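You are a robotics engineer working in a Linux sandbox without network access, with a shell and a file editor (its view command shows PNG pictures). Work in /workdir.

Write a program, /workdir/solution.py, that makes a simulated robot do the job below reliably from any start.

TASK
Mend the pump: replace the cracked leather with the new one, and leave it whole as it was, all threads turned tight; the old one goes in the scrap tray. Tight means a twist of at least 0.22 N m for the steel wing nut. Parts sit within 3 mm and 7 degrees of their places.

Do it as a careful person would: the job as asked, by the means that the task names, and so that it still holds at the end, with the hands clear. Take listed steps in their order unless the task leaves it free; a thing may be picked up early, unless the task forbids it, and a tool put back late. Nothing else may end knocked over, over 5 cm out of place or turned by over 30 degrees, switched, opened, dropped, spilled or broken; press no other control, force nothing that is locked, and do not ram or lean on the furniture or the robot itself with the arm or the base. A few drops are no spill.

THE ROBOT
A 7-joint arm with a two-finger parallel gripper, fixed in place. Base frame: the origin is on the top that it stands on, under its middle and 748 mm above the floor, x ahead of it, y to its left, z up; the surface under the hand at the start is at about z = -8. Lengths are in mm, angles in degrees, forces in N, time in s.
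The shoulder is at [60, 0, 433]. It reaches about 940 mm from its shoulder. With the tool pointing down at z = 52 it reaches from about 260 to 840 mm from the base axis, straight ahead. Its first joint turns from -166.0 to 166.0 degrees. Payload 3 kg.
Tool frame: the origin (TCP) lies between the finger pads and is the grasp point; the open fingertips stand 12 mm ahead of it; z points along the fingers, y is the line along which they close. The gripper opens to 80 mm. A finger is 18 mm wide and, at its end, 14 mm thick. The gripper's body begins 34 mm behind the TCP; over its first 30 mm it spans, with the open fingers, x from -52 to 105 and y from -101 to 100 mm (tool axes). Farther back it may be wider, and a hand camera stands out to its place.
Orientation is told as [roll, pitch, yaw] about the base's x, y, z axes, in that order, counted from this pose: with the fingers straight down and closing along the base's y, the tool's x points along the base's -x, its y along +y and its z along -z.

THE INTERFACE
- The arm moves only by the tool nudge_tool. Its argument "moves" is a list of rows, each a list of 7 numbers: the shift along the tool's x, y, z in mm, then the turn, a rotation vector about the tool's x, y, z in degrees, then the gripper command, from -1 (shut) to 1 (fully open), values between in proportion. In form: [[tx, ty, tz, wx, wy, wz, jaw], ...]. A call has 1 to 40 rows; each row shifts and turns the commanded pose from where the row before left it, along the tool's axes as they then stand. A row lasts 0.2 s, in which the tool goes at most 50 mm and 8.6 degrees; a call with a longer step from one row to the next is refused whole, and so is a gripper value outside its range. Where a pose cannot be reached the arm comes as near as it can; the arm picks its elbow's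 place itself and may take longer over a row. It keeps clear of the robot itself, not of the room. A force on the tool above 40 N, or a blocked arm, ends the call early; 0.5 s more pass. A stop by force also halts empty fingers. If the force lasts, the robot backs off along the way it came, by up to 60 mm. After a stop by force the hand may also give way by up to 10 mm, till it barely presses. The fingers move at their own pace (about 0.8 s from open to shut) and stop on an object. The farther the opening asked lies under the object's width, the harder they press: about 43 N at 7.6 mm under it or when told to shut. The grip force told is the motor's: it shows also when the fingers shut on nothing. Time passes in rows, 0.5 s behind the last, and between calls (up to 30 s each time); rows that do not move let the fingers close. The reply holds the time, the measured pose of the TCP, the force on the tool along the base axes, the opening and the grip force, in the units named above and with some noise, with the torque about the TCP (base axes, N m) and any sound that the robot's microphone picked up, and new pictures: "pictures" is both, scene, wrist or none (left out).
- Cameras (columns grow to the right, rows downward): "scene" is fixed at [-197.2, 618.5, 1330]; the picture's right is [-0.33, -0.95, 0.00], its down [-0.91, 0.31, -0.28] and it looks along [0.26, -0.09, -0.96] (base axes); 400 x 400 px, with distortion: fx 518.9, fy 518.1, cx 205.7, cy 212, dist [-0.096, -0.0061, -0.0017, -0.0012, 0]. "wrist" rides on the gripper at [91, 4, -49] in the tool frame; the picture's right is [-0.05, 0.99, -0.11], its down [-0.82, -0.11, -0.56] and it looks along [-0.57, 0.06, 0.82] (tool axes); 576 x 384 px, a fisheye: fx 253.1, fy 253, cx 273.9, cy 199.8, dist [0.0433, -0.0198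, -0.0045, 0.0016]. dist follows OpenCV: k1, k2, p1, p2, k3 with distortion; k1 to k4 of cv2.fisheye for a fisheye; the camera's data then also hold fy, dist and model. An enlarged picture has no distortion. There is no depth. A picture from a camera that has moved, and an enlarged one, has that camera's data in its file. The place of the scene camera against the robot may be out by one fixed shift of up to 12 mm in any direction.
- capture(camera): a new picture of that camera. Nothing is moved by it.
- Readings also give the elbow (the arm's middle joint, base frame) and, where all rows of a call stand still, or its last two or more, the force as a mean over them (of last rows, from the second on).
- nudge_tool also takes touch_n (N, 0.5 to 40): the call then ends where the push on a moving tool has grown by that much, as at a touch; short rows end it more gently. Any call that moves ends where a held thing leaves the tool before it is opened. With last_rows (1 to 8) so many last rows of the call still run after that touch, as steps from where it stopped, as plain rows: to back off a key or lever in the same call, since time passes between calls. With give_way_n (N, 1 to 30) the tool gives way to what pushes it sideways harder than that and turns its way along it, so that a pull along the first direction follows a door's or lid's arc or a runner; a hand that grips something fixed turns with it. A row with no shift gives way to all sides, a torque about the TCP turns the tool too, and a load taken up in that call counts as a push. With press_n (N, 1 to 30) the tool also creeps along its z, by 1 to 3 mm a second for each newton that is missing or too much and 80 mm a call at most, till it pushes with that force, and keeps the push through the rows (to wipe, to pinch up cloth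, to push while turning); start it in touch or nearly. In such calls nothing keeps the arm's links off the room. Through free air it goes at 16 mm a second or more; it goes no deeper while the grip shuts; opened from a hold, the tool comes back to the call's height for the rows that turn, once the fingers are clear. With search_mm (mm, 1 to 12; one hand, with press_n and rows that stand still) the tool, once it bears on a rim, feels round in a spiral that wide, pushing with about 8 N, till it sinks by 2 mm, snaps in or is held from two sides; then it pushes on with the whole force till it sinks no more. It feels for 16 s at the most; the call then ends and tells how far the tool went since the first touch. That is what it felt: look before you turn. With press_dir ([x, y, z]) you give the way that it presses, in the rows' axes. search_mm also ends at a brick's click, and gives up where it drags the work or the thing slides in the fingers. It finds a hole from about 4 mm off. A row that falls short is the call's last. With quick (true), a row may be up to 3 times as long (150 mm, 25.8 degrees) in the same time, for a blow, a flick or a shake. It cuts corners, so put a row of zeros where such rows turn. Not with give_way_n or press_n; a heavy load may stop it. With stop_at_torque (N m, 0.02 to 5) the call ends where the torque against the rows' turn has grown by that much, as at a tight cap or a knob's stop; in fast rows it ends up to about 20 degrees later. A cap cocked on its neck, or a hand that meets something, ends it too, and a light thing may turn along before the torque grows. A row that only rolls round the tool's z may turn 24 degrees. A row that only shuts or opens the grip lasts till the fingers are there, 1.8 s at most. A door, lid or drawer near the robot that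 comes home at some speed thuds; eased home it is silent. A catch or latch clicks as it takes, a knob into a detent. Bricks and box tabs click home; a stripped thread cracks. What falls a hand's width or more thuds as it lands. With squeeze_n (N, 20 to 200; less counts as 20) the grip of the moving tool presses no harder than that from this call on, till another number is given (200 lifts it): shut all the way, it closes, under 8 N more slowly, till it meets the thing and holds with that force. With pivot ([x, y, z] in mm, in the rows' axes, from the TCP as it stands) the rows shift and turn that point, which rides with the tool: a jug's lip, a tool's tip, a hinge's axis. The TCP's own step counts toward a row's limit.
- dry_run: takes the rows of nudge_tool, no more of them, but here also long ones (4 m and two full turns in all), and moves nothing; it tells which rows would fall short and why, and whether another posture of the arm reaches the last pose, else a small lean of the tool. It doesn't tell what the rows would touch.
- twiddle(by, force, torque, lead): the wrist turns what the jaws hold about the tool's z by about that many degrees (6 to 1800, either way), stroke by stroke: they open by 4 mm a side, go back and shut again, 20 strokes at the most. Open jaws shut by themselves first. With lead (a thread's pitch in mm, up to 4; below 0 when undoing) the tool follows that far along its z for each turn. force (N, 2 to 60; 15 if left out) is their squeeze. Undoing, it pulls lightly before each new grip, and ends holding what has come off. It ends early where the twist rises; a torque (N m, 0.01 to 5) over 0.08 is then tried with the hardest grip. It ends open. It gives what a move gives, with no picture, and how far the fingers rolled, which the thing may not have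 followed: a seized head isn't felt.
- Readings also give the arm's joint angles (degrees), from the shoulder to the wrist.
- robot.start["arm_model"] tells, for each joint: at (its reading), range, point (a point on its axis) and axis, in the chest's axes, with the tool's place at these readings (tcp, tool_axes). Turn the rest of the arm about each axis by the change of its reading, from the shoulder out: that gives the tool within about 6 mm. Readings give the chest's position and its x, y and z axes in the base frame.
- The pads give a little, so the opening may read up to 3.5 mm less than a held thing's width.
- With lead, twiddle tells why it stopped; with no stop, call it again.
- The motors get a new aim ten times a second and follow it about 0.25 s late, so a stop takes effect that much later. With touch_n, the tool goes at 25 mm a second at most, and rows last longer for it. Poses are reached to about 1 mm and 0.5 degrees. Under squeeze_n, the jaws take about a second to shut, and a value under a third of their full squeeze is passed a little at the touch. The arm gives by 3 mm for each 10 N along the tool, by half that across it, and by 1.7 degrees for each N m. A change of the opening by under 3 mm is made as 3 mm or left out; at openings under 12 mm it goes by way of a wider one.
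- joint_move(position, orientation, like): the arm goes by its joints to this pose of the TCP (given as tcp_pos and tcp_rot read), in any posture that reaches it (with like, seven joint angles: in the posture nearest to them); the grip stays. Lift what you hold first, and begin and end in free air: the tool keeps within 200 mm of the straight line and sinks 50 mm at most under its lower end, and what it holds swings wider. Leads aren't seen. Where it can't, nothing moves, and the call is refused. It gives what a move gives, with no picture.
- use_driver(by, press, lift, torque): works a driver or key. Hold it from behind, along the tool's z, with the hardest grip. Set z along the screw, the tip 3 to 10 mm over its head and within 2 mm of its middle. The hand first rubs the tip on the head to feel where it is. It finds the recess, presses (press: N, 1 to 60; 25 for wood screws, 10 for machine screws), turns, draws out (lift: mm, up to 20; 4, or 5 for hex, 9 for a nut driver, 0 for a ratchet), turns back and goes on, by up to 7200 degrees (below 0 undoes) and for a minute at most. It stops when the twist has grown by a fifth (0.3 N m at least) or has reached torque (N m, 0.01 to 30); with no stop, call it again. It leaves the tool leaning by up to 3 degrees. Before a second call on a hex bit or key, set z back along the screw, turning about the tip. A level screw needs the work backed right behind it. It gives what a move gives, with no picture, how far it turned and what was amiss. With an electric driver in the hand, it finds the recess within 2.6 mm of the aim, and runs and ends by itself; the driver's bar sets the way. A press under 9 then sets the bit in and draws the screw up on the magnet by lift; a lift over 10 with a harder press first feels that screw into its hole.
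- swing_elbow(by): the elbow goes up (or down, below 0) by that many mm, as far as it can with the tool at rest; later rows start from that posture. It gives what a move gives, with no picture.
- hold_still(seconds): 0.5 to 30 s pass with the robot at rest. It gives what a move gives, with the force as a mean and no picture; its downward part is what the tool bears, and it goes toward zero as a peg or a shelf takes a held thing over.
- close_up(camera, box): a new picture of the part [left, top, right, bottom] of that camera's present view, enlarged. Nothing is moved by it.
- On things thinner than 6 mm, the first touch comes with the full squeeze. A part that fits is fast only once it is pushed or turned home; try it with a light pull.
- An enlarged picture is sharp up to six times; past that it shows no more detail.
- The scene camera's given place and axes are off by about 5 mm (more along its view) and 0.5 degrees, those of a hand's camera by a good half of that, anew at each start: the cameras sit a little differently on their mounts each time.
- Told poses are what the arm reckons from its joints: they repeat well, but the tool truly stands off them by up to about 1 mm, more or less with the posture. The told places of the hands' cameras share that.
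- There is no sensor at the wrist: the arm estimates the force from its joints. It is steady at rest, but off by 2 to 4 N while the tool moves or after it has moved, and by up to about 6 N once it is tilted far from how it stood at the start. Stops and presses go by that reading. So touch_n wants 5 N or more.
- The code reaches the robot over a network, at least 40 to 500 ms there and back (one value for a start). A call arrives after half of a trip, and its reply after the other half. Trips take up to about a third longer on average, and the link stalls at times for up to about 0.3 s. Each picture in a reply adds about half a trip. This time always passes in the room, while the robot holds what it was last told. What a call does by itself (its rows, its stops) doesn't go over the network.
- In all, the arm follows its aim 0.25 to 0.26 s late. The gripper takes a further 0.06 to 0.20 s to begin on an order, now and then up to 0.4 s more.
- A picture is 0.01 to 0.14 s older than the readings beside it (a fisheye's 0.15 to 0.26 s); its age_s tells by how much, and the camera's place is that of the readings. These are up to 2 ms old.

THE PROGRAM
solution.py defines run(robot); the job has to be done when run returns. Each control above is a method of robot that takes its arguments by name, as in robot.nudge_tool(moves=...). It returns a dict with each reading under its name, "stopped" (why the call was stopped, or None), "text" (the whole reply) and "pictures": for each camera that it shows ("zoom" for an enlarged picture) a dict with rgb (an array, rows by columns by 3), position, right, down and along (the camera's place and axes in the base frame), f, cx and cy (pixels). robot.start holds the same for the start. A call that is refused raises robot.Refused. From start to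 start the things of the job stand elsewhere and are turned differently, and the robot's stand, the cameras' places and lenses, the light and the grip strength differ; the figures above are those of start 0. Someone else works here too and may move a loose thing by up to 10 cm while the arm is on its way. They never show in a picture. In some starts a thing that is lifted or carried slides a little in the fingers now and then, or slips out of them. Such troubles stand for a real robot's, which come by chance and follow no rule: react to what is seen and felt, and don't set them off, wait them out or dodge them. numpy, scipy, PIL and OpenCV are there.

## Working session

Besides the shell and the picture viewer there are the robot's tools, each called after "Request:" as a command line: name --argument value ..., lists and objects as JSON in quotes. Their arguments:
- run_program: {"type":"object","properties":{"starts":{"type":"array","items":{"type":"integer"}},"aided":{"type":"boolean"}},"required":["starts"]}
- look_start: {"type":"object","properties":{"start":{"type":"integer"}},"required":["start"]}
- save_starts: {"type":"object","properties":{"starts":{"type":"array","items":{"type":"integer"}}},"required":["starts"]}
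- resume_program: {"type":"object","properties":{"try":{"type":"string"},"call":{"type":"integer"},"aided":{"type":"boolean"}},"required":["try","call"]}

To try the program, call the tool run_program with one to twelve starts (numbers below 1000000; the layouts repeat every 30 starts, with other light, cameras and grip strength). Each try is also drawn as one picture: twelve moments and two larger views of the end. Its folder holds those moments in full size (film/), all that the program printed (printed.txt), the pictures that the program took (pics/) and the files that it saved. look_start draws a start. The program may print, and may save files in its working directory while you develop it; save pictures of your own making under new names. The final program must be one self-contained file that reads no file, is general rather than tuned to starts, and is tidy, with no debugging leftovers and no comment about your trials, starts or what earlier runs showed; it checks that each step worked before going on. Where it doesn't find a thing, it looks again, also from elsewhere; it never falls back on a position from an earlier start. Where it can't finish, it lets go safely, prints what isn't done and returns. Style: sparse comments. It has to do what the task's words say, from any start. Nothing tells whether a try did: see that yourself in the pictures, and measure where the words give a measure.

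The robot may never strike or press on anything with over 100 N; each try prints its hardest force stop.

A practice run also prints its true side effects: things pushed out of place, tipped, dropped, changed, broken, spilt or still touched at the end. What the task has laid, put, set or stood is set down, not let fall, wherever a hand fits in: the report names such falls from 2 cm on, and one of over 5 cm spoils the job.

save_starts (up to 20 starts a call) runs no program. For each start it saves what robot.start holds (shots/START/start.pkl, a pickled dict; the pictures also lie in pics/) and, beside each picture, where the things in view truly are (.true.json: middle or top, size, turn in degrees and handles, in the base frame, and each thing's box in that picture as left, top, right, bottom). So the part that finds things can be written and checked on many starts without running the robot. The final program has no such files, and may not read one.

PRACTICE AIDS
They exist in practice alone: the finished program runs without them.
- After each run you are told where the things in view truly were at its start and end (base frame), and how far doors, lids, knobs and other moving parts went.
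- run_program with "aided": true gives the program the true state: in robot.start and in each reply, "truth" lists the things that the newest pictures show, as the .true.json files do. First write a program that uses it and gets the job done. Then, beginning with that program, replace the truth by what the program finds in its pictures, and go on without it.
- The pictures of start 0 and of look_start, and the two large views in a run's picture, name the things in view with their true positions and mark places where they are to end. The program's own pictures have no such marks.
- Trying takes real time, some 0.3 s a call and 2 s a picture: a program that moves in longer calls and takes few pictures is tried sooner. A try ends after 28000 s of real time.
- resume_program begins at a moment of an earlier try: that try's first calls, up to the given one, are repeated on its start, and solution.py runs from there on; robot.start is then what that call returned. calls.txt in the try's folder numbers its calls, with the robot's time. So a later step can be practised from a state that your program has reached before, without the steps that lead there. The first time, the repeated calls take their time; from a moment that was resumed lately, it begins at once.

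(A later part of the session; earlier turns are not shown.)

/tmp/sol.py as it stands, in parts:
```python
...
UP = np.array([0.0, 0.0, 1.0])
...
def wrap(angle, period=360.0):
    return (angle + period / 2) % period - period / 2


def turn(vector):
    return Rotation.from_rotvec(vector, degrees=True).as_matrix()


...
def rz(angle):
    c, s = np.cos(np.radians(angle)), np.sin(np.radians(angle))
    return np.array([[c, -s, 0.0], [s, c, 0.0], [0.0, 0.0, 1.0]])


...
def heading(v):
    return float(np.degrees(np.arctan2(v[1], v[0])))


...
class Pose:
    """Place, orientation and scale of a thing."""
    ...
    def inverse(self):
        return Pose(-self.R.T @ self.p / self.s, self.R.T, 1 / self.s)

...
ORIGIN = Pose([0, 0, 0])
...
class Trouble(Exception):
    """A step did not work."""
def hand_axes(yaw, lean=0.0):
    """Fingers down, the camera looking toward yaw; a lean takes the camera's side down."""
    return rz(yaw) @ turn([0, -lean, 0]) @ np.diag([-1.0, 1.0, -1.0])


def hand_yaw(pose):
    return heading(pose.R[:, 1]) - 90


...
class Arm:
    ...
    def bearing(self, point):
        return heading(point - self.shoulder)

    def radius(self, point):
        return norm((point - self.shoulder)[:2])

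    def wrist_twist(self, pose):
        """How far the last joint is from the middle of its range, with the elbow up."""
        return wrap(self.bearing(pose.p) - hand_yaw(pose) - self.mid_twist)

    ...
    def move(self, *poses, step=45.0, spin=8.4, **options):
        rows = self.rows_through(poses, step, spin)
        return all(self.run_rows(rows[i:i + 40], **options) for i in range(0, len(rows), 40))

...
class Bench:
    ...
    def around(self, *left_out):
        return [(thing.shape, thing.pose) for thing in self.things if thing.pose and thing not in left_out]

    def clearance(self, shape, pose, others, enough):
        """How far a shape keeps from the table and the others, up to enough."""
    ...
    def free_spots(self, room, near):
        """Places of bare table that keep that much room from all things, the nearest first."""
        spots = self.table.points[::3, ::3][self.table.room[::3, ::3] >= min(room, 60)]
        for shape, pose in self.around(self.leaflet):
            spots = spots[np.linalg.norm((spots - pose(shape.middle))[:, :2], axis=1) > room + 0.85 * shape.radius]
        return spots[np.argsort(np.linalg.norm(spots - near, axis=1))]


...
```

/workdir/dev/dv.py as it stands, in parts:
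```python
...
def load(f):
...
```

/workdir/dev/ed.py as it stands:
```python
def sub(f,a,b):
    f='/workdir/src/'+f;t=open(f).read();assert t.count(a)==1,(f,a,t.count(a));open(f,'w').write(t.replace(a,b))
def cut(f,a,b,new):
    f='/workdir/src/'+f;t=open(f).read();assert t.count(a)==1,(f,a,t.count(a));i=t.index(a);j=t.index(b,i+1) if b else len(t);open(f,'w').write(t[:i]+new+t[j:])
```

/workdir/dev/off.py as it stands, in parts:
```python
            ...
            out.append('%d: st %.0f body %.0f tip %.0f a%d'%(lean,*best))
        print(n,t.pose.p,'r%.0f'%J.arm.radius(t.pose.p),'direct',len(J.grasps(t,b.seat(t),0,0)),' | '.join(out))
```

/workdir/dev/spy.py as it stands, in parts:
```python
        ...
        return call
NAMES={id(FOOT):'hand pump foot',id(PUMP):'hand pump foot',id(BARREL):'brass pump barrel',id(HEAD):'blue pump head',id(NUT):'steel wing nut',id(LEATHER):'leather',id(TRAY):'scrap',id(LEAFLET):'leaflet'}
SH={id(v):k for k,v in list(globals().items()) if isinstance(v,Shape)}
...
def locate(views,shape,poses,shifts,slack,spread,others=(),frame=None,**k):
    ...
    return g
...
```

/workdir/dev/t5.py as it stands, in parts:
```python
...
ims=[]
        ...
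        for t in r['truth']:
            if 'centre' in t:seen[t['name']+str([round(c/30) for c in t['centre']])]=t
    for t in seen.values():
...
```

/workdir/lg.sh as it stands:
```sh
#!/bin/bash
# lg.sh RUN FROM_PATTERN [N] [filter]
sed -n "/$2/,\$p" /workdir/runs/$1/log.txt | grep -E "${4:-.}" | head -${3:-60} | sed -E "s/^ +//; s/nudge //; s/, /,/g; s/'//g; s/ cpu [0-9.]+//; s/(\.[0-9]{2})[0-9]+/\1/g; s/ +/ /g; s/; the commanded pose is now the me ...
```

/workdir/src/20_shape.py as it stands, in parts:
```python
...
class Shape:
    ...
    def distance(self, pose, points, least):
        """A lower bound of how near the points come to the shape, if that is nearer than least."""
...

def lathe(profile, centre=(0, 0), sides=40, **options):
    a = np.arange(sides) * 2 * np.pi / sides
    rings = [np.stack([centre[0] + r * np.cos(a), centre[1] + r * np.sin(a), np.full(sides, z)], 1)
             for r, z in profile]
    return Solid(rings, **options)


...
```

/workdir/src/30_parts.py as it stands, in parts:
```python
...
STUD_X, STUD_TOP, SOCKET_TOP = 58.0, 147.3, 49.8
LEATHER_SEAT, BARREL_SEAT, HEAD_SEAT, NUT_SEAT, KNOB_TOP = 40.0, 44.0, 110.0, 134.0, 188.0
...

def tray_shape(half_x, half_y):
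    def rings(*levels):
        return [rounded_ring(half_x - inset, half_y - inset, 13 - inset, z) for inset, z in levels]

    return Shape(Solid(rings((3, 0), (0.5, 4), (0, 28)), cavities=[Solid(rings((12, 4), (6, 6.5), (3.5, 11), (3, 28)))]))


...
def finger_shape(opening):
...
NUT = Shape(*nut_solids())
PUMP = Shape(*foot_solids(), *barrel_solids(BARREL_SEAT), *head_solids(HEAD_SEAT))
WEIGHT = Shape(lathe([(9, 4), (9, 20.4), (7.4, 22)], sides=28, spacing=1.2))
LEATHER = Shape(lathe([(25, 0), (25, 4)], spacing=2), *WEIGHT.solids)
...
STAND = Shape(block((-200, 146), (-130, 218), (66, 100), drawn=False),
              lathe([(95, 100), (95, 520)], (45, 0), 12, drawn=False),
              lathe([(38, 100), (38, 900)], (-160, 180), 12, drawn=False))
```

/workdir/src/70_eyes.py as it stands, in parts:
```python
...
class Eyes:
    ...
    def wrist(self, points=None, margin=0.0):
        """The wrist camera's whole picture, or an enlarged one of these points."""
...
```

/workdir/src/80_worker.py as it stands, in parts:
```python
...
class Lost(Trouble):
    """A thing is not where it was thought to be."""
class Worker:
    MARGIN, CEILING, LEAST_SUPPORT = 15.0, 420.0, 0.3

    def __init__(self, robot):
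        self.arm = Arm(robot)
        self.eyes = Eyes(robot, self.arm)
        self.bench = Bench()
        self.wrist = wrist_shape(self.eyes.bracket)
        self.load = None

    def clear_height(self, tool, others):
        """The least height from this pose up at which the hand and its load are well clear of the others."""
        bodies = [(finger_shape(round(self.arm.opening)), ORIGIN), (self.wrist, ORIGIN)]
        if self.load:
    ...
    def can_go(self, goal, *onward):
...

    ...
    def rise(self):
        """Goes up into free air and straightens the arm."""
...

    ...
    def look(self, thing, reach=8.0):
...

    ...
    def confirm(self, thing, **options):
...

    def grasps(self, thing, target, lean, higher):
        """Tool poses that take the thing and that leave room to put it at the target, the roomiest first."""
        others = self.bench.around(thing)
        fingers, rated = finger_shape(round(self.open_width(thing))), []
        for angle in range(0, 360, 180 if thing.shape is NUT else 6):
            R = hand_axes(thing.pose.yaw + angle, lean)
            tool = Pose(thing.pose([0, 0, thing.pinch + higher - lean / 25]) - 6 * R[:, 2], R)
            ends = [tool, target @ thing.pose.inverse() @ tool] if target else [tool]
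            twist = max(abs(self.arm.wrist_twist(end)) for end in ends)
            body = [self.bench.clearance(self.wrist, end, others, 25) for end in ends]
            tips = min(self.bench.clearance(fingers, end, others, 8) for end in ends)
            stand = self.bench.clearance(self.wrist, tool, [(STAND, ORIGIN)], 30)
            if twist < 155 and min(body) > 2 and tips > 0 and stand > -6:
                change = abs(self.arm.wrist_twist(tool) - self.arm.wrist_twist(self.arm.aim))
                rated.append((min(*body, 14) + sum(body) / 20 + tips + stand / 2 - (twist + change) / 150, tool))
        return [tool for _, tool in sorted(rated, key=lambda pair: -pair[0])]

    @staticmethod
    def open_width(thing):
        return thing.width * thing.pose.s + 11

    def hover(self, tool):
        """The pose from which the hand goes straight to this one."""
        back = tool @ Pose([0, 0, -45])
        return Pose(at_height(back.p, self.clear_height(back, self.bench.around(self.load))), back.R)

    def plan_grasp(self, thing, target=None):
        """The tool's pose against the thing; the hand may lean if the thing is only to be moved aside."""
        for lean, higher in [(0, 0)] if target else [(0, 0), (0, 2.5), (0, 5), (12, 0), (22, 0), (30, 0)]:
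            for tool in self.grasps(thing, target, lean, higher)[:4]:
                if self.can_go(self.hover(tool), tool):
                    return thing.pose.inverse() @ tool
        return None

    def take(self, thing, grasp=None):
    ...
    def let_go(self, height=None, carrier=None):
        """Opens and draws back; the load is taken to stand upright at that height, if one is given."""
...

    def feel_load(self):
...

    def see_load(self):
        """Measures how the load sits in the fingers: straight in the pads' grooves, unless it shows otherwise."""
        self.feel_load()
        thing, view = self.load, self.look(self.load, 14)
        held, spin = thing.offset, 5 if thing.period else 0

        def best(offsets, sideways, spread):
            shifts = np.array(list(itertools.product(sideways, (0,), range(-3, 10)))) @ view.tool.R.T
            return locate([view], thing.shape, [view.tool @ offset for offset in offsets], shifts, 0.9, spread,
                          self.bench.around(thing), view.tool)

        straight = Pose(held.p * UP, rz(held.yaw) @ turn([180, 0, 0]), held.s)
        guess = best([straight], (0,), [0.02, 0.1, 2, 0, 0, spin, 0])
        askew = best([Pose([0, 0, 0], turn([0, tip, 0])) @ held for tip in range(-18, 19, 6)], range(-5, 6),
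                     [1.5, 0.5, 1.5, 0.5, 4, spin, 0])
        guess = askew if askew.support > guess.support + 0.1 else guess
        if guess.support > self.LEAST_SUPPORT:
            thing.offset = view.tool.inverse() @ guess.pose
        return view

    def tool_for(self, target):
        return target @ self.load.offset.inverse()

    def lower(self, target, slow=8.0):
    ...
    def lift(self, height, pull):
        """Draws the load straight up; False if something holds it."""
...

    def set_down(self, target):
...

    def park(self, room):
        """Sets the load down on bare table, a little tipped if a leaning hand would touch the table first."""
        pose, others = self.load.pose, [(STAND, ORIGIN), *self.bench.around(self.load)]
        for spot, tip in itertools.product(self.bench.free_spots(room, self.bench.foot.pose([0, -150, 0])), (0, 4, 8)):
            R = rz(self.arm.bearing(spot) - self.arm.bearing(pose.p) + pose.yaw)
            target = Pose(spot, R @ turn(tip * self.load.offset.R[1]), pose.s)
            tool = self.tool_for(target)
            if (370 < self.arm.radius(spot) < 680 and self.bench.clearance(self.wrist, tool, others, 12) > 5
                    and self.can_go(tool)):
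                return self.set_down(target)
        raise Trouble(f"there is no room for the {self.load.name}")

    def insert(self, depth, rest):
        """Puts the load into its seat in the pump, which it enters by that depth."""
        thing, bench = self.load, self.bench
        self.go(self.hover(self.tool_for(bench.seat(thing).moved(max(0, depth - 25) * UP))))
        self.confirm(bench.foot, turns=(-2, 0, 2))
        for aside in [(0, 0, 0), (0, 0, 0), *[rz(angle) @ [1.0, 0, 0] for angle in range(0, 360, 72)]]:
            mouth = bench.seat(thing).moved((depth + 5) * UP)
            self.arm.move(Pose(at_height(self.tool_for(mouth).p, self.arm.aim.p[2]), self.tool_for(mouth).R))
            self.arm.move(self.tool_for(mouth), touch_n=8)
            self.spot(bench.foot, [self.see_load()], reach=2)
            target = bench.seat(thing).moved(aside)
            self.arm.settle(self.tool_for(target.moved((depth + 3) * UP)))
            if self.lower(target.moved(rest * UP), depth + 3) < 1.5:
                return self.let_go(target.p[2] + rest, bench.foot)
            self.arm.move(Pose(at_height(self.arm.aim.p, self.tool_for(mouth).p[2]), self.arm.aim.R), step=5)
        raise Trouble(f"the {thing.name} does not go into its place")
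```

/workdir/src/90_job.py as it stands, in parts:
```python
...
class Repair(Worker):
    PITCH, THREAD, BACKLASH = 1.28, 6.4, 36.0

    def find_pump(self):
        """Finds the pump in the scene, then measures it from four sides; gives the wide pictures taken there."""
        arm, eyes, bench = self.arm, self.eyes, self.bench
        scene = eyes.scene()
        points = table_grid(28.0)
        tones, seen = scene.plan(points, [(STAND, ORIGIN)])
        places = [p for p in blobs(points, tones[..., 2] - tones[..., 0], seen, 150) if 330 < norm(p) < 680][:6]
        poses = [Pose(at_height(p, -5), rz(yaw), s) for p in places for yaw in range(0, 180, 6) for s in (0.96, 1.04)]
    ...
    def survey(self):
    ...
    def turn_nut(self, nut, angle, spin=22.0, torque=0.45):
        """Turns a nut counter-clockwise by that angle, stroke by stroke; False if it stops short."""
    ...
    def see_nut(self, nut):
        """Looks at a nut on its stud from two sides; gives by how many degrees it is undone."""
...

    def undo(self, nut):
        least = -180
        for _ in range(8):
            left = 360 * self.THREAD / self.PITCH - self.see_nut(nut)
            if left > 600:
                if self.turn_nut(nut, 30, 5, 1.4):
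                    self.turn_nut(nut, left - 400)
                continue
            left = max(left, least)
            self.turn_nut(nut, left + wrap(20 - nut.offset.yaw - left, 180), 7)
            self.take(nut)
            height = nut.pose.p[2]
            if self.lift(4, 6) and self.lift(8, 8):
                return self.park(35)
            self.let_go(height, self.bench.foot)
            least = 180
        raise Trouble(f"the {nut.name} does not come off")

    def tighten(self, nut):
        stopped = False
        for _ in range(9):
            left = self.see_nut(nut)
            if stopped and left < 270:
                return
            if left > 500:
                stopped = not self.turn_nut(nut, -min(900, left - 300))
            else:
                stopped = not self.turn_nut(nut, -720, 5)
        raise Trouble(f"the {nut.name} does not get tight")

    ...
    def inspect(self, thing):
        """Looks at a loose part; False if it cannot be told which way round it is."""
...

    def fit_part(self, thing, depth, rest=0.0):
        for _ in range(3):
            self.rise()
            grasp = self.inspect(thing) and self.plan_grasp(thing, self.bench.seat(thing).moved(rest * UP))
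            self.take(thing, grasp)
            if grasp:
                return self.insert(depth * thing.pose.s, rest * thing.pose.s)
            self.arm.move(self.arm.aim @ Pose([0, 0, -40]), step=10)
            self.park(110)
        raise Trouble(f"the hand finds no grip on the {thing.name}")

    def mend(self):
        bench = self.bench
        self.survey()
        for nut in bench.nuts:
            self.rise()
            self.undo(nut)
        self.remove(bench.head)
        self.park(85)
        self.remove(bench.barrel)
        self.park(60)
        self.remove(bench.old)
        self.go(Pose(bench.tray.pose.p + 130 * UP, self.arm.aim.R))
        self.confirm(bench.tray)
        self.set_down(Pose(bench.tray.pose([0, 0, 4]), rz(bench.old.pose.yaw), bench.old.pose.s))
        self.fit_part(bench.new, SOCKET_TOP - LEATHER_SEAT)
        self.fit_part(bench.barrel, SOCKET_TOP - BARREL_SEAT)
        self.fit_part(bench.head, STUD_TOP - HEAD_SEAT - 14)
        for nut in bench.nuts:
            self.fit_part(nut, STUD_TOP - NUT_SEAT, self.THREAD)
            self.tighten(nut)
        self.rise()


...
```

View /workdir/v/a.png

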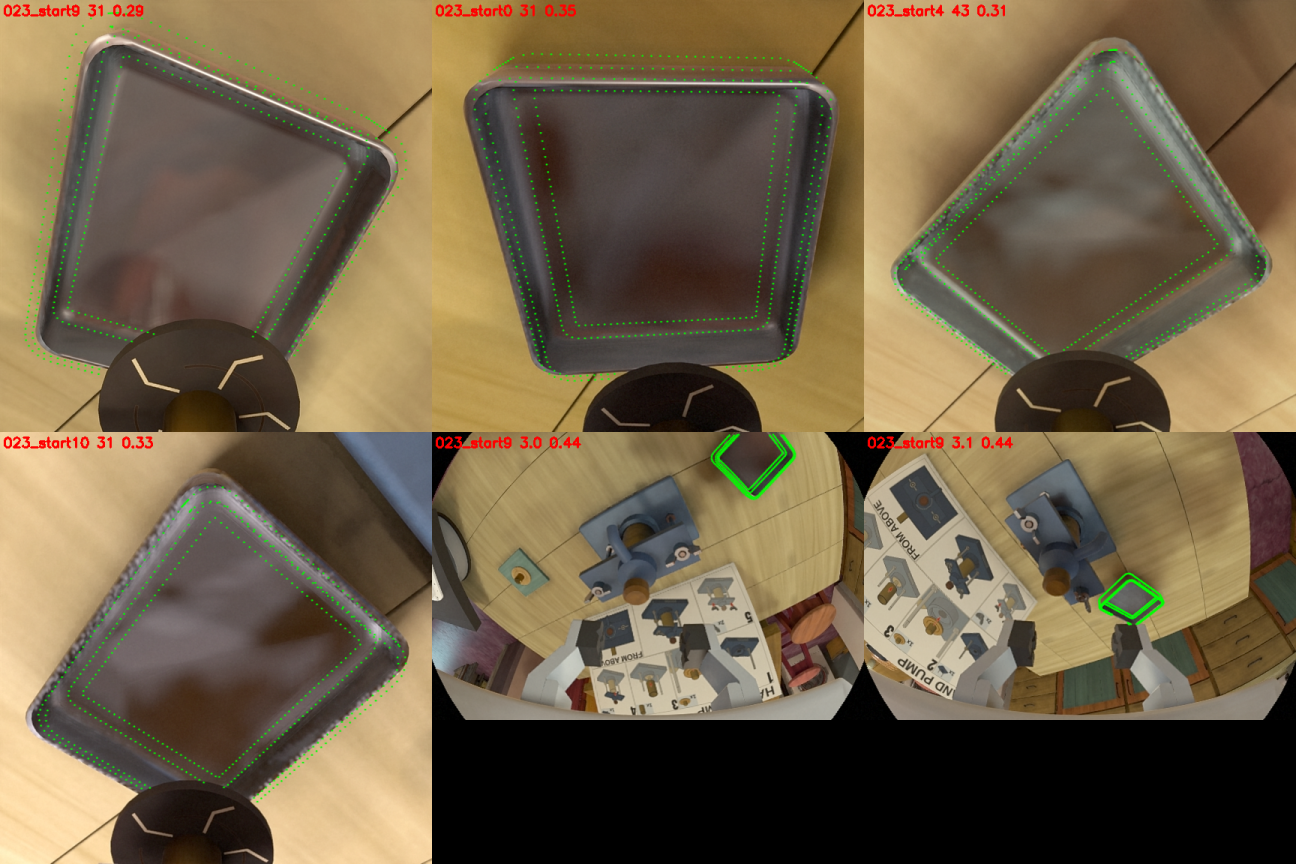

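View /workdir/v/b.png

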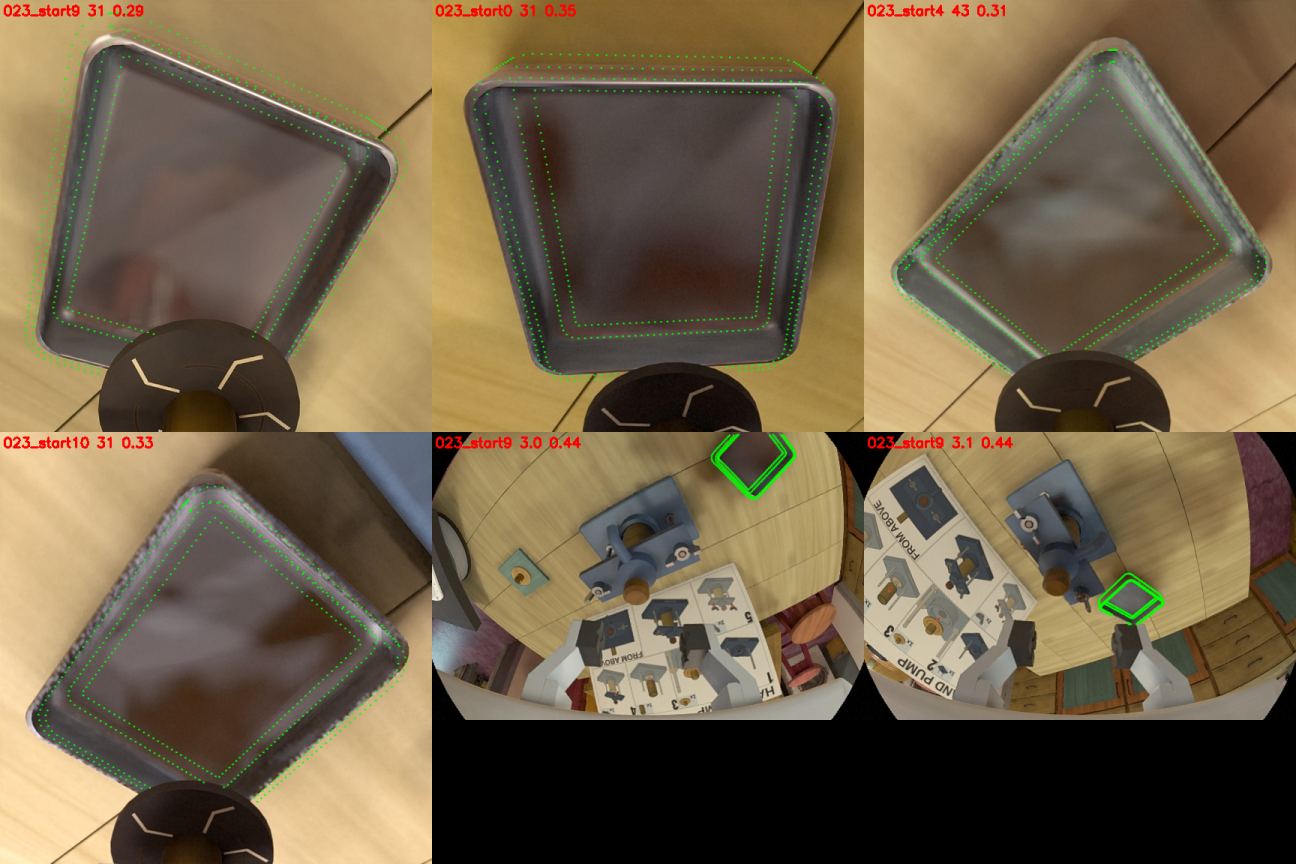

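```bash
cd /workdir/dev && sed -i "s/if 'centre' in t:/if 'centre' in t and 'size' in t:/" t5.py && python3 t5.py 023_start{0,4,9,10}
```

```text
(no output)
```

View /workdir/v/a.png

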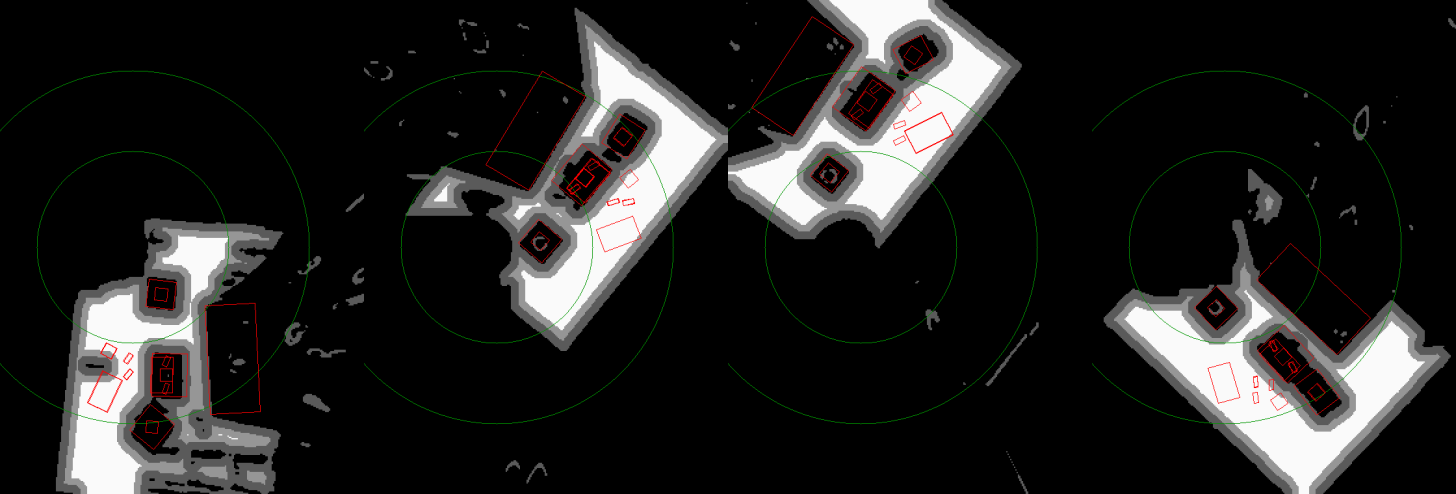

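```bash
cd /workdir && ./lg.sh 023_start4 "undo first" 75 "turn_nut|see_nut|= [-0-9]|= (True|False)|lift|touch_n: 6|LOC.*NUT|take|park" 170 | grep -v "^> see_nut" | head -52; grep -i -E "nut" runs/023_start4/*.txt | grep -v "^runs/023_start4/log.txt" | head -5 | cut -c1-400; ls runs/023_start4
```

```text
LOC 5 NUT moved [-0.1 0.3 0.5] [25,27] sup 0.71 err [0.2 0.2 0.1] yaw 0.4 tilt 0.1/0
= -3.19e-11
> turn_nut first wing nut 30 5 1.4
= True
> turn_nut first wing nut 1400.0
= True
LOC 7 NUT moved [-0.1 -0.2 0.3] [72,74] sup 0.77 err [0.2 0.3 0.1] yaw -0.7 tilt 0.1/0
= 1430.60
> turn_nut first wing nut 394.1 7
= True
> take first wing nut
LOC 8 NUT moved [-0.1 -0.1 0. ] [91] sup 0.72 err [0.1 0.2 0.2] yaw -0.3 tilt 0.1/0
> lift 4 6
= False
LOC 10 NUT moved [0.5 0.3 0.5] [101,103] sup 0.71 err [0.3 0.2 0.7] yaw 0.1 tilt 0.0/0
= 1824.82
> turn_nut first wing nut 184.2 7
= True
> take first wing nut
LOC 11 NUT moved [-0.1 -0. 0. ] [116] sup 0.73 err [ 0.1 0.2 -0.2] yaw -0.6 tilt 0.1/0
> lift 4 6
= False
LOC 13 NUT moved [-0.1 0. 0.2] [126,128] sup 0.74 err [0.3 0.4 0.1] yaw -0.1 tilt 0.0/0
= 2009.01
> turn_nut first wing nut 184.5 7
= True
> take first wing nut
LOC 14 NUT moved [-0.1 0.1 0. ] [141] sup 0.73 err [ 0.2 0.5 -0.5] yaw -0.5 tilt 0.1/0
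> lift 4 6
= False
LOC 16 NUT moved [ 0.1 -0.4 0.2] [151,153] sup 0.75 err [ 0.3 0.4 -0.3] yaw 0.0 tilt 0.0/0
= 2193.72
> turn_nut first wing nut 184.3 7
= True
> take first wing nut
LOC 17 NUT moved [ 0.3 -0.2 -0. ] [166] sup 0.71 err [0.6 0.3 0.2] yaw -0.0 tilt 0.1/0
> lift 4 6
= True
> lift 8 8
= True
> park 35
LOC 18 NUT held [ 0. 0. 14.8] [174] sup 0.66 err [0.8 1.3 0.2] yaw -0.4 tilt 0.2/0
LOC 19 NUT held [ 0.8 0. 14.3] [174] sup 0.68 err [0. 1.6 0.7] yaw -0.5 tilt 0.4/0
= -0.73
LOC 21 NUT moved [-0. -0.1 0.3] [184,186] sup 0.70 err [0.5 0.8 0. ] yaw 0.7 tilt 0.1/0
= -3.19e-11
> turn_nut second wing nut 30 5 1.4
= True
> turn_nut second wing nut 1400.0
= True
LOC 23 NUT moved [-0.1 -0.4 0.3] [232,234] sup 0.74 err [0.4 1. 0.1] yaw -0.3 tilt 0.1/0
= 1430.66
runs/023_start4/printed.txt:<run_path>.Trouble: the first wing nut does not go into its place
calls.txt
film
film.png
log.txt
pics
printed.txt
rec.pkl
solution.py
```

```bash
cd /workdir && for s in 0 9 10 4; do echo "== $s"; ./lg.sh 023_start$s "undo first" 75 "turn_nut|= [-0-9]+\.[0-9]|> lift 4|TORQUE|torque grew|= False|park" 170 | head -24 | sed -E 's/\[[^]]*\] \[[^]]*\] F/F/; s/ wing nut//' | tr '\n' ';' | cut -c1-1100; echo; done
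```

```text
== 0
= 0.0;> turn_nut first 30 5 1.4;> turn_nut first 1400.0;= 1430.42;> turn_nut first 391.2 7;> lift 4 6;= False;= 1821.90;> turn_nut first 182.3 7;> lift 4 6;> park 35;= -0.34;= 7.99e-12;> turn_nut second 30 5 1.4;> turn_nut second 1400.0;= 1429.47;> turn_nut second 393.7 7;> lift 4 6;= False;= 1823.55;> turn_nut second 182.3 7;> lift 4 6;> park 35;= -0.64;

== 9
= 7.99e-12;> turn_nut first 30 5 1.4;> turn_nut first 1400.0;= 1430.43;> turn_nut first 395.8 7;> lift 4 6;= False;= 1826.53;> turn_nut first 185.2 7;> lift 4 6;> park 35;= -0.53;= 7.99e-12;> turn_nut second 30 5 1.4;> turn_nut second 1400.0;= 1430.39;> turn_nut second 395.6 7;> lift 4 6;= False;= 1826.34;> turn_nut second 185.7 7;> lift 4 6;> park 35;= -0.45;

== 10
= 0.0;> turn_nut first 30 5 1.4;> turn_nut first 1400.0;= 1430.38;> turn_nut first 392.4 7;> lift 4 6;= False;= 1823.03;> turn_nut first 182.7 7;> lift 4 6;> park 35;= -0.33;= 0.0;> turn_nut second 30 5 1.4;> turn_nut second 1400.0;= 1430.30;> turn_nut second 392.7 7;> lift 4 6;= False;= 1823.00;> turn_nut second 182.6 7;> lift 4 6;> park 35;= -0.12;

== 4
= -3.19e-11;> turn_nut first 30 5 1.4;> turn_nut first 1400.0;= 1430.60;> turn_nut first 394.1 7;> lift 4 6;= False;= 1824.82;> turn_nut first 184.2 7;> lift 4 6;= False;= 2009.01;> turn_nut first 184.5 7;> lift 4 6;= False;= 2193.72;> turn_nut first 184.3 7;> lift 4 6;> park 35;= -0.73;= -3.19e-11;> turn_nut second 30 5 1.4;> turn_nut second 1400.0;# 218 10 {stop_at_torque: 0.45} t 412.9 F [-1.9,-1.7,0.6] Tz 0.06 o 20.2 g 0.1 stopped in row 9: TORQUE;
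```

```bash
cd /workdir && for s in 0 9 10 4; do echo "== $s"; ./lg.sh 023_start$s "undo first" 400 "squeeze_n: 60|touch_n: 6\}" 170 | head -$([ $s = 4 ] && echo 8 || echo 4) | sed -E 's/\] \[[^]]*\] F/] F/; s/ wing nut//' ; done; grep -n -i -E "nut.*(turn|deg|thread)" runs/02[12]_start{0,9}/printed.txt | head; python3 - <<'E'
import pickle
for run in('021_start9','022_start9','022_start0','023_start9','023_start4'):
    try:R=pickle.load(open(f'/workdir/runs/{run}/rec.pkl','rb'))
    except Exception as e:print(run,e);continue
    print(run,[(i,sorted(t['foot_top_z'][0] for t in r['truth'] if 'wing' in t['name'])[::-1]) for i,r in enumerate(R[:18]) if r['shape']=='NUT'])
print([t for t in R[10]['truth'] if 'wing' in t['name']])
E
```

```text
== 0
== 9
== 10
== 4
021_start9 [(5, [135.0, 135.0]), (6, [135.0, 135.0]), (7, [142.0, 135.0]), (8, [142.0, 135.0]), (9, [142.0, 135.0]), (10, [142.0, 135.0]), (11, [142.0, 135.0]), (12, [142.0, 135.0]), (13, [142.0, 135.0])]
022_start9 []
022_start0 []
023_start9 [(5, [135.0, 135.0]), (7, [140.0, 135.0]), (8, [142.0, 135.0]), (10, [142.0, 135.0]), (11, [142.0, 135.0]), (12, [135.0, 21.0]), (13, [135.0, 21.0]), (15, [135.0, -9.0]), (17, [141.0, -9.0])]
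023_start4 [(5, [132.0, 132.0]), (7, [137.0, 132.0]), (8, [138.0, 132.0]), (10, [138.0, 132.0]), (11, [139.0, 132.0]), (13, [139.0, 132.0]), (14, [140.0, 132.0]), (16, [140.0, 132.0]), (17, [140.0, 132.0])]
[{'name': 'steel wing nut', 'centre': [437.0, -312.0, 143.0], 'size': [43.0, 18.0, 22.0], 'yaw': 129.0, 'tilt': 0, 'foot_top_z': [132.0, 154.0]}, {'name': 'steel wing nut', 'centre': [362.0, -221.0, 149.0], 'size': [43.0, 18.0, 22.0], 'yaw': 145.0, 'tilt': 0, 'foot_top_z': [138.0, 161.0]}]
```

```bash
cd /workdir && for s in 0 9 10 4; do echo "== $s"; ./lg.sh 023_start$s "undo first" 400 "squeeze_n.: 60|touch_n.: 6\}" 170 | head -$([ $s = 4 ] && echo 8 || echo 4) | sed -E 's/\] \[[^]]*\] F/] F/; s/ wing nut//' ; done; ./lg.sh 021_start9 "undo" 300 "stop_at" 150 | sed -n 9,16p;  ./lg.sh 023_start9 "undo" 300 "stop_at" 150 | sed -n 10,16p
```

```text
== 0
# 94 1 {squeeze_n: 60} t 200.1 [191.6,439.5,135.9] F [0.7,0.2,1.0] Tz 0.04 o 15.5 g 42.9
# 95 4 {touch_n: 6} t 201.7 [191.6,439.5,135.9] F [0.9,0.3,0.8] Tz 0.05 o 15.5 g 43.1 touch
# 119 1 {squeeze_n: 60} t 242.5 [191.4,438.9,136.4] F [0.1,-0.2,0.6] Tz 0.07 o 15.5 g 43.0
# 120 4 {touch_n: 6} t 244.1 [191.1,438.9,141.2] F [0.2,-0.3,-1.3] Tz 0.08 o 15.5 g 43.2
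== 9
# 94 1 {squeeze_n: 60} t 205.7 [48.7,-509.6,156.6] F [-0.5,-1.6,2.3] Tz 0.19 o 18.3 g 42.0
# 95 4 {touch_n: 6} t 207.2 [48.7,-509.6,156.6] F [-0.5,-1.7,2.3] Tz 0.18 o 18.3 g 41.4 touch
# 119 1 {squeeze_n: 60} t 249.5 [48.2,-508.7,157.7] F [-2.5,-2.3,2.0] Tz 0.06 o 18.3 g 41.8
# 120 4 {touch_n: 6} t 251.2 [48.4,-508.6,161.6] F [0.0,-0.6,-1.3] Tz 0.09 o 18.3 g 41.9
== 10
# 94 1 {squeeze_n: 60} t 173.8 [249.4,382.7,142.5] F [2.6,-1.0,0.3] Tz 0.02 o 16.1 g 32.8
# 95 4 {touch_n: 6} t 175.0 [249.4,382.7,142.5] F [0.7,0.0,0.0] Tz 0.01 o 16.1 g 32.9 touch
# 119 1 {squeeze_n: 60} t 210.0 [249.0,382.4,142.9] F [-0.6,1.3,-0.3] Tz 0.07 o 16.1 g 32.8
# 120 4 {touch_n: 6} t 211.4 [249.2,382.1,147.4] F [-0.6,1.6,-0.3] Tz 0.01 o 16.1 g 32.7
== 4
# 94 1 {squeeze_n: 60} t 195.2 [362.2,-220.2,152.6] F [-1.3,0.2,1.6] Tz 0.21 o 17.4 g 26.9
# 95 4 {touch_n: 6} t 196.5 [362.2,-220.2,152.6] F [-1.9,-0.2,1.9] Tz 0.2 o 17.4 g 27.4 touch
# 119 1 {squeeze_n: 60} t 238.0 [362.2,-220.3,152.8] F [0.7,-0.1,1.3] Tz 0.24 o 17.4 g 26.5
# 120 4 {touch_n: 6} t 239.4 [362.2,-220.3,152.8] F [0.2,-0.7,1.7] Tz 0.24 o 17.4 g 26.8 touch
# 144 1 {squeeze_n: 60} t 281.3 [362.3,-220.0,153.4] F [-1.3,0.8,1.4] Tz 0.14 o 17.4 g 26.9
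# 145 4 {touch_n: 6} t 282.6 [362.3,-220.0,153.4] F [-2.2,-0.4,1.1] Tz 0.15 o 17.4 g 27.1 touch
# 169 1 {squeeze_n: 60} t 320.1 [363.0,-220.7,154.7] F [-1.2,-2.9,2.4] Tz 0.22 o 17.4 g 27.2
# 170 4 {touch_n: 6} t 321.7 [362.6,-221.2,158.2] F [-1.2,-1.6,1.7] Tz 0.1 o 17.4 g 26.9
# 57 11 {stop_at_torque: 1.2} t 143.5 [49.5,-508.3,163.9] [0.2,-0.1,74.3] F [1.3,-3.3,2.8] Tz 0.09 o 21.6 g 1.1
# 61 11 {stop_at_torque: 1.2} t 152.2 [49.6,-508.3,164.4] [0.0,0.0,74.5] F [0.5,-1.9,1.2] Tz 0.21 o 21.6 g 0.4
# 65 11 {stop_at_torque: 1.2} t 160.8 [49.8,-508.4,164.9] [0.0,0.0,74.1] F [1.7,-2.3,0.9] Tz 0.09 o 21.6 g 1.4
# 69 11 {stop_at_torque: 1.2} t 169.6 [48.9,-509.0,166.3] [0.1,-0.1,74.2] F [-0.1,-0.8,0.9] Tz 0.09 o 21.4 g 0.0
# 73 11 {stop_at_torque: 1.2} t 176.7 [47.6,-508.8,166.3] [0.1,0.0,-109.2] F [-0.3,-1.5,1.4] Tz 0.2 o 26.5 g 0.0 stopped in row 4: TORQUE
# 80 12 {stop_at_torque: 1.2} t 194.6 [47.7,-510.5,167.8] [0.1,0.1,-96.2] F [5.8,-5.3,-1.0] Tz 0.06 o 23.9 g 3.5 stopped in row 5: TORQUE
# 87 11 {stop_at_torque: 1.2} t 211.2 [48.0,-511.2,166.3] [-0.1,-0.1,-87.8] F [0.9,-4.1,0.7] Tz -0.08 o 21.0 g 8.6 stopped in row 5: TORQUE
# 94 11 {stop_at_torque: 1.2} t 228.5 [46.0,-513.0,167.4] [0.1,-0.2,-76.8] F [-0.7,-1.2,1.6] Tz 0.19 o 26.2 g 0.2 stopped in row 5: TORQUE
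# 67 6 {stop_at_torque: 0.45} t 151.4 [48.4,-509.0,166.5] [-0.1,0.0,-28.1] F [-0.3,-0.9,1.2] Tz 0.26 o 21.4 g 1.0
# 78 21 {stop_at_torque: 0.45} t 170.4 [48.6,-509.2,166.5] [-0.1,0.0,73.7] F [-1.3,-0.5,2.3] Tz 0.13 o 21.4 g 0.7
# 82 31 {stop_at_torque: 0.45} t 183.5 [48.2,-509.4,167.1] [-0.1,-0.2,73.8] F [-0.3,-0.3,2.5] Tz 0.06 o 21.4 g 0.6
# 86 21 {stop_at_torque: 0.45} t 194.2 [48.1,-508.9,167.7] [0.1,0.0,2.4] F [-0.8,-0.9,1.0] Tz 0.04 o 21.4 g 0.5
# 107 17 {stop_at_torque: 0.45} t 227.3 [48.8,-509.8,168.5] [-0.2,0.2,73.7] F [-0.6,-0.3,1.0] Tz 0.26 o 21.4 g 0.0
# 111 21 {stop_at_torque: 0.45} t 238.3 [48.0,-508.7,168.1] [0.1,0.2,2.5] F [-1.5,-1.4,0.9] Tz 0.26 o 21.4 g 0.0
# 140 14 {stop_at_torque: 1.4} t 286.4 [121.6,-610.0,161.7] [0.0,0.2,11.8] F [-0.8,-0.8,0.4] Tz 0.01 o 21.6 g 0.0
```

```bash
cd /workdir
cd dev && cat > /tmp/e1.py <<'E'
import sys; sys.path.insert(0,'/workdir/dev')
from ed import *
sub('20_shape.py','''def lathe(profile, centre=(0, 0), sides=40, **options):''','''def lathe(profile, centre=(0, 0), sides=40, squash=1.0, **options):''')
sub('20_shape.py','centre[1] + r * np.sin(a)','centre[1] + squash * r * np.sin(a)')
sub('30_parts.py','''def tray_shape(''','''def leather_solids(squash=1.0):
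    return [lathe([(23.5, 0), (25, 4)], squash=squash, spacing=2),
            lathe([(9, 4), (9, 20.4), (7.4, 22)], sides=28, squash=squash, spacing=1.2)]


def tray_shape(''')
cut('30_parts.py','WEIGHT = Shape(','PIPES =','''LEATHER = Shape(*leather_solids())
PINCHED_LEATHER = Shape(*leather_solids(0.89))
WEIGHT = Shape(LEATHER.solids[1])
''')
cut('80_worker.py','    def grasps(','    @staticmethod','''    def grasps(self, thing, pose, target, lean=0, shift=(0, 0, 0)):
        """Tool poses that take the thing at that pose and leave room to put it at the target, the roomiest first."""
        others = self.bench.around(thing)
        fingers, rated = finger_shape(round(self.open_width(thing))), []
        for yaw in pose.yaw + np.arange(0, 360, 180 if thing.shape is NUT else 6):
            R = hand_axes(yaw, lean)
            tool = Pose(pose([0, 0, thing.pinch]) + rz(yaw) @ shift - 6 * R[:, 2], R)
            ends = [tool, target @ pose.inverse() @ tool] if target else [tool]
            twist = max(abs(self.arm.wrist_twist(end)) for end in ends)
            body = [self.bench.clearance(self.wrist, end, others, 25) for end in ends]
            tips = min(self.bench.clearance(fingers, end, others, 8) for end in ends)
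            stand = STAND.distance(ORIGIN, tool(self.wrist.probes), 30)
            if twist < 155 and min(body) > 2 and tips > 0 and stand > -6:
                change = abs(self.arm.wrist_twist(tool) - self.arm.wrist_twist(self.arm.aim))
                rated.append((min(*body, 14) + sum(body) / 20 + tips + stand / 2 - (twist + change) / 150, tool))
        return [tool for _, tool in sorted(rated, key=lambda pair: -pair[0])]

''')
cut('80_worker.py','        for lean, higher in [(0, 0)] if','                if self.can_go(self.hover','''        for lean, shift in self.HOLDS[:1] if target else self.HOLDS:
            for tool in self.grasps(thing, thing.pose, target, lean, shift)[:4]:
''')
sub('80_worker.py','''    MARGIN, CEILING, LEAST_SUPPORT = 15.0, 420.0, 0.3
''','''    MARGIN, CEILING, LEAST_SUPPORT = 15.0, 420.0, 0.3
    # How far the hand leans and where it pinches, from the plainest hold to the one for the tightest corner.
    HOLDS = [(0, (0, 0, 0)), (0, (0, 0, 2.5)), (0, (0, 0, 5)), (12, (0, 0, -0.5)), (22, (0, 0, -1)),
             (30, (0, 0, -1.5)), (31, (-3, 0, -2)), (33, (-5, 0, -2))]
''')
cut('80_worker.py','    def see_load(','    def tool_for(','''    def see_load(self):
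        """Measures how the load sits in the fingers: straight in the pads' grooves, unless it shows otherwise."""
        self.feel_load()
        thing, view = self.load, self.look(self.load, 14)
        shape = PINCHED_LEATHER if thing.shape is LEATHER else thing.shape
        facing = Pose([0, 0, 0], rz(0 if thing.period else heading(thing.offset.R[1]) - 90))
        held, spin = thing.offset @ facing, 5 if thing.period else 0

        def best(offsets, sideways, spread):
            shifts = np.array(list(itertools.product(sideways, (0,), range(-3, 10)))) @ view.tool.R.T
            return locate([view], shape, [view.tool @ offset for offset in offsets], shifts, 0.9, spread,
                          self.bench.around(thing), view.tool)

        guess = best([Pose(held.p * UP, rz(held.yaw + angle) @ turn([180, 0, 0]), held.s)
                      for angle in range(-5 * spin, 5 * spin + 1, 5)], (0,), [0.02, 0.1, 2, 0, 0, spin, 0])
        askew = best([Pose([0, 0, 0], turn([0, tip, 0])) @ held for tip in range(-18, 19, 6)], range(-5, 6),
                     [1.5, 0.5, 1.5, 0.5, 4, spin, 0])
        guess = askew if askew.support > guess.support + 0.1 else guess
        if guess.support > self.LEAST_SUPPORT:
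            thing.offset = view.tool.inverse() @ guess.pose @ facing.inverse()
        return view

''')
cut('80_worker.py','    def park(','    def insert(','''    def park(self, room):
        """Sets the load down where it can be fetched from; a little tipped if a leaning hand would touch the table."""
        thing, bench = self.load, self.bench
        pose, others = thing.pose, [(STAND, ORIGIN), *bench.around(thing)]
        for spot, tip in itertools.product(bench.free_spots(room, bench.foot.pose([0, -150, 0])), (0, 4, 8, 12)):
            R = rz(self.arm.bearing(spot) - self.arm.bearing(pose.p) + pose.yaw)
            target = Pose(spot, R @ turn(tip * thing.offset.R[1]), pose.s)
            tool = self.tool_for(target)
            if (310 < self.arm.radius(spot) < 680 and bench.clearance(self.wrist, tool, others, 12) > 6
                    and (thing is not bench.new or len(self.grasps(thing, Pose(spot, R, pose.s), bench.seat(thing))) > 5)
                    and self.can_go(tool)):
                return self.set_down(target)
        raise Trouble(f"there is no room for the {thing.name}")

''')
cut('90_job.py','    def undo(','    def tighten(','''    def undo(self, nut):
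        """Spins a nut most of the way, then goes on slowly and tries after each turn whether it lifts off."""
        for _ in range(8):
            undone = self.see_nut(nut)
            if undone < 900:
                if self.turn_nut(nut, 30, 5, 1.4):
                    self.turn_nut(nut, 1130 - undone)
                continue
            if not self.turn_nut(nut, 360 + wrap(20 - nut.offset.yaw, 180), 7):
                self.turn_nut(nut, -min(50, (nut.offset.yaw - 20) % 180), 5)
            self.take(nut)
            height, rest = nut.pose.p[2], (self.bench.seat(nut).inverse() @ nut.pose).p[2]
            if (self.lift(4, 6) or self.lift(4, 7)) and self.lift(8, 8):
                self.threads[nut] = rest
                return self.park(35)
            self.let_go(height, self.bench.foot)
        raise Trouble(f"the {nut.name} does not come off")

''')
sub('90_job.py','''    PITCH, THREAD, BACKLASH = 1.28, 6.4, 36.0
''','''    PITCH, BACKLASH = 1.28, 36.0

    def __init__(self, robot):
        super().__init__(robot)
        self.threads = {}
''')
cut('90_job.py','    def fit_part(','    def mend(','''    def fit_part(self, thing, depth):
        for _ in range(3):
            self.rise()
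            grasp = self.inspect(thing) and self.plan_grasp(thing, self.bench.seat(thing))
            self.take(thing, grasp)
            if grasp:
                return self.insert(depth * thing.pose.s, 0)
            self.arm.move(self.arm.aim @ Pose([0, 0, -40]), step=10)
            self.park(50)
        raise Trouble(f"the hand finds no grip on the {thing.name}")

    def fit_nut(self, nut):
        """Puts a nut on its stud, with the camera on the outer side, where the knob hides nothing."""
        self.rise()
        self.inspect(nut)
        self.take(nut)
        seat, foot = self.bench.seat(nut), self.bench.foot.pose
        twist = self.arm.wrist_twist(Pose(seat.p, hand_axes(heading(foot.p - seat.p))))
        yaw = heading(foot.p - seat.p) + twist - np.clip(twist, -145, 145)
        self.bench.seats[nut].R = rz(yaw - hand_yaw(self.arm.pose) + nut.pose.yaw - foot.yaw)
        self.insert((STUD_TOP - NUT_SEAT) * seat.s, self.threads[nut] * seat.s)

''')
sub('90_job.py','self.fit_part(nut, STUD_TOP - NUT_SEAT, self.THREAD)','self.fit_nut(nut)')
sub('90_job.py','''        self.confirm(bench.tray)
''','''        if not self.spot(bench.tray, [self.eyes.wrist()], 20):
            raise Lost(bench.tray)
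''')
E
python3 /tmp/e1.py && sed -i 's/J.grasps(t,b.seat(t),0,0)/J.grasps(t,t.pose,b.seat(t))/' off.py && sed -i "s/id(LEATHER):'leather',/id(LEATHER):'leather',id(PINCHED_LEATHER):'leather',/" spy.py && cat > nut1.py <<'E'


def mend(self):
    self.survey()
    for nut in self.bench.nuts[1:]:
        self.rise();self.undo(nut);self.fit_nut(nut);self.tighten(nut)
    self.rise()
Repair.mend=mend
E
cd .. && ./build.sh dev/nut1.py dev/spy.py
```

```text
 1363  7382 67239 solution.py
```

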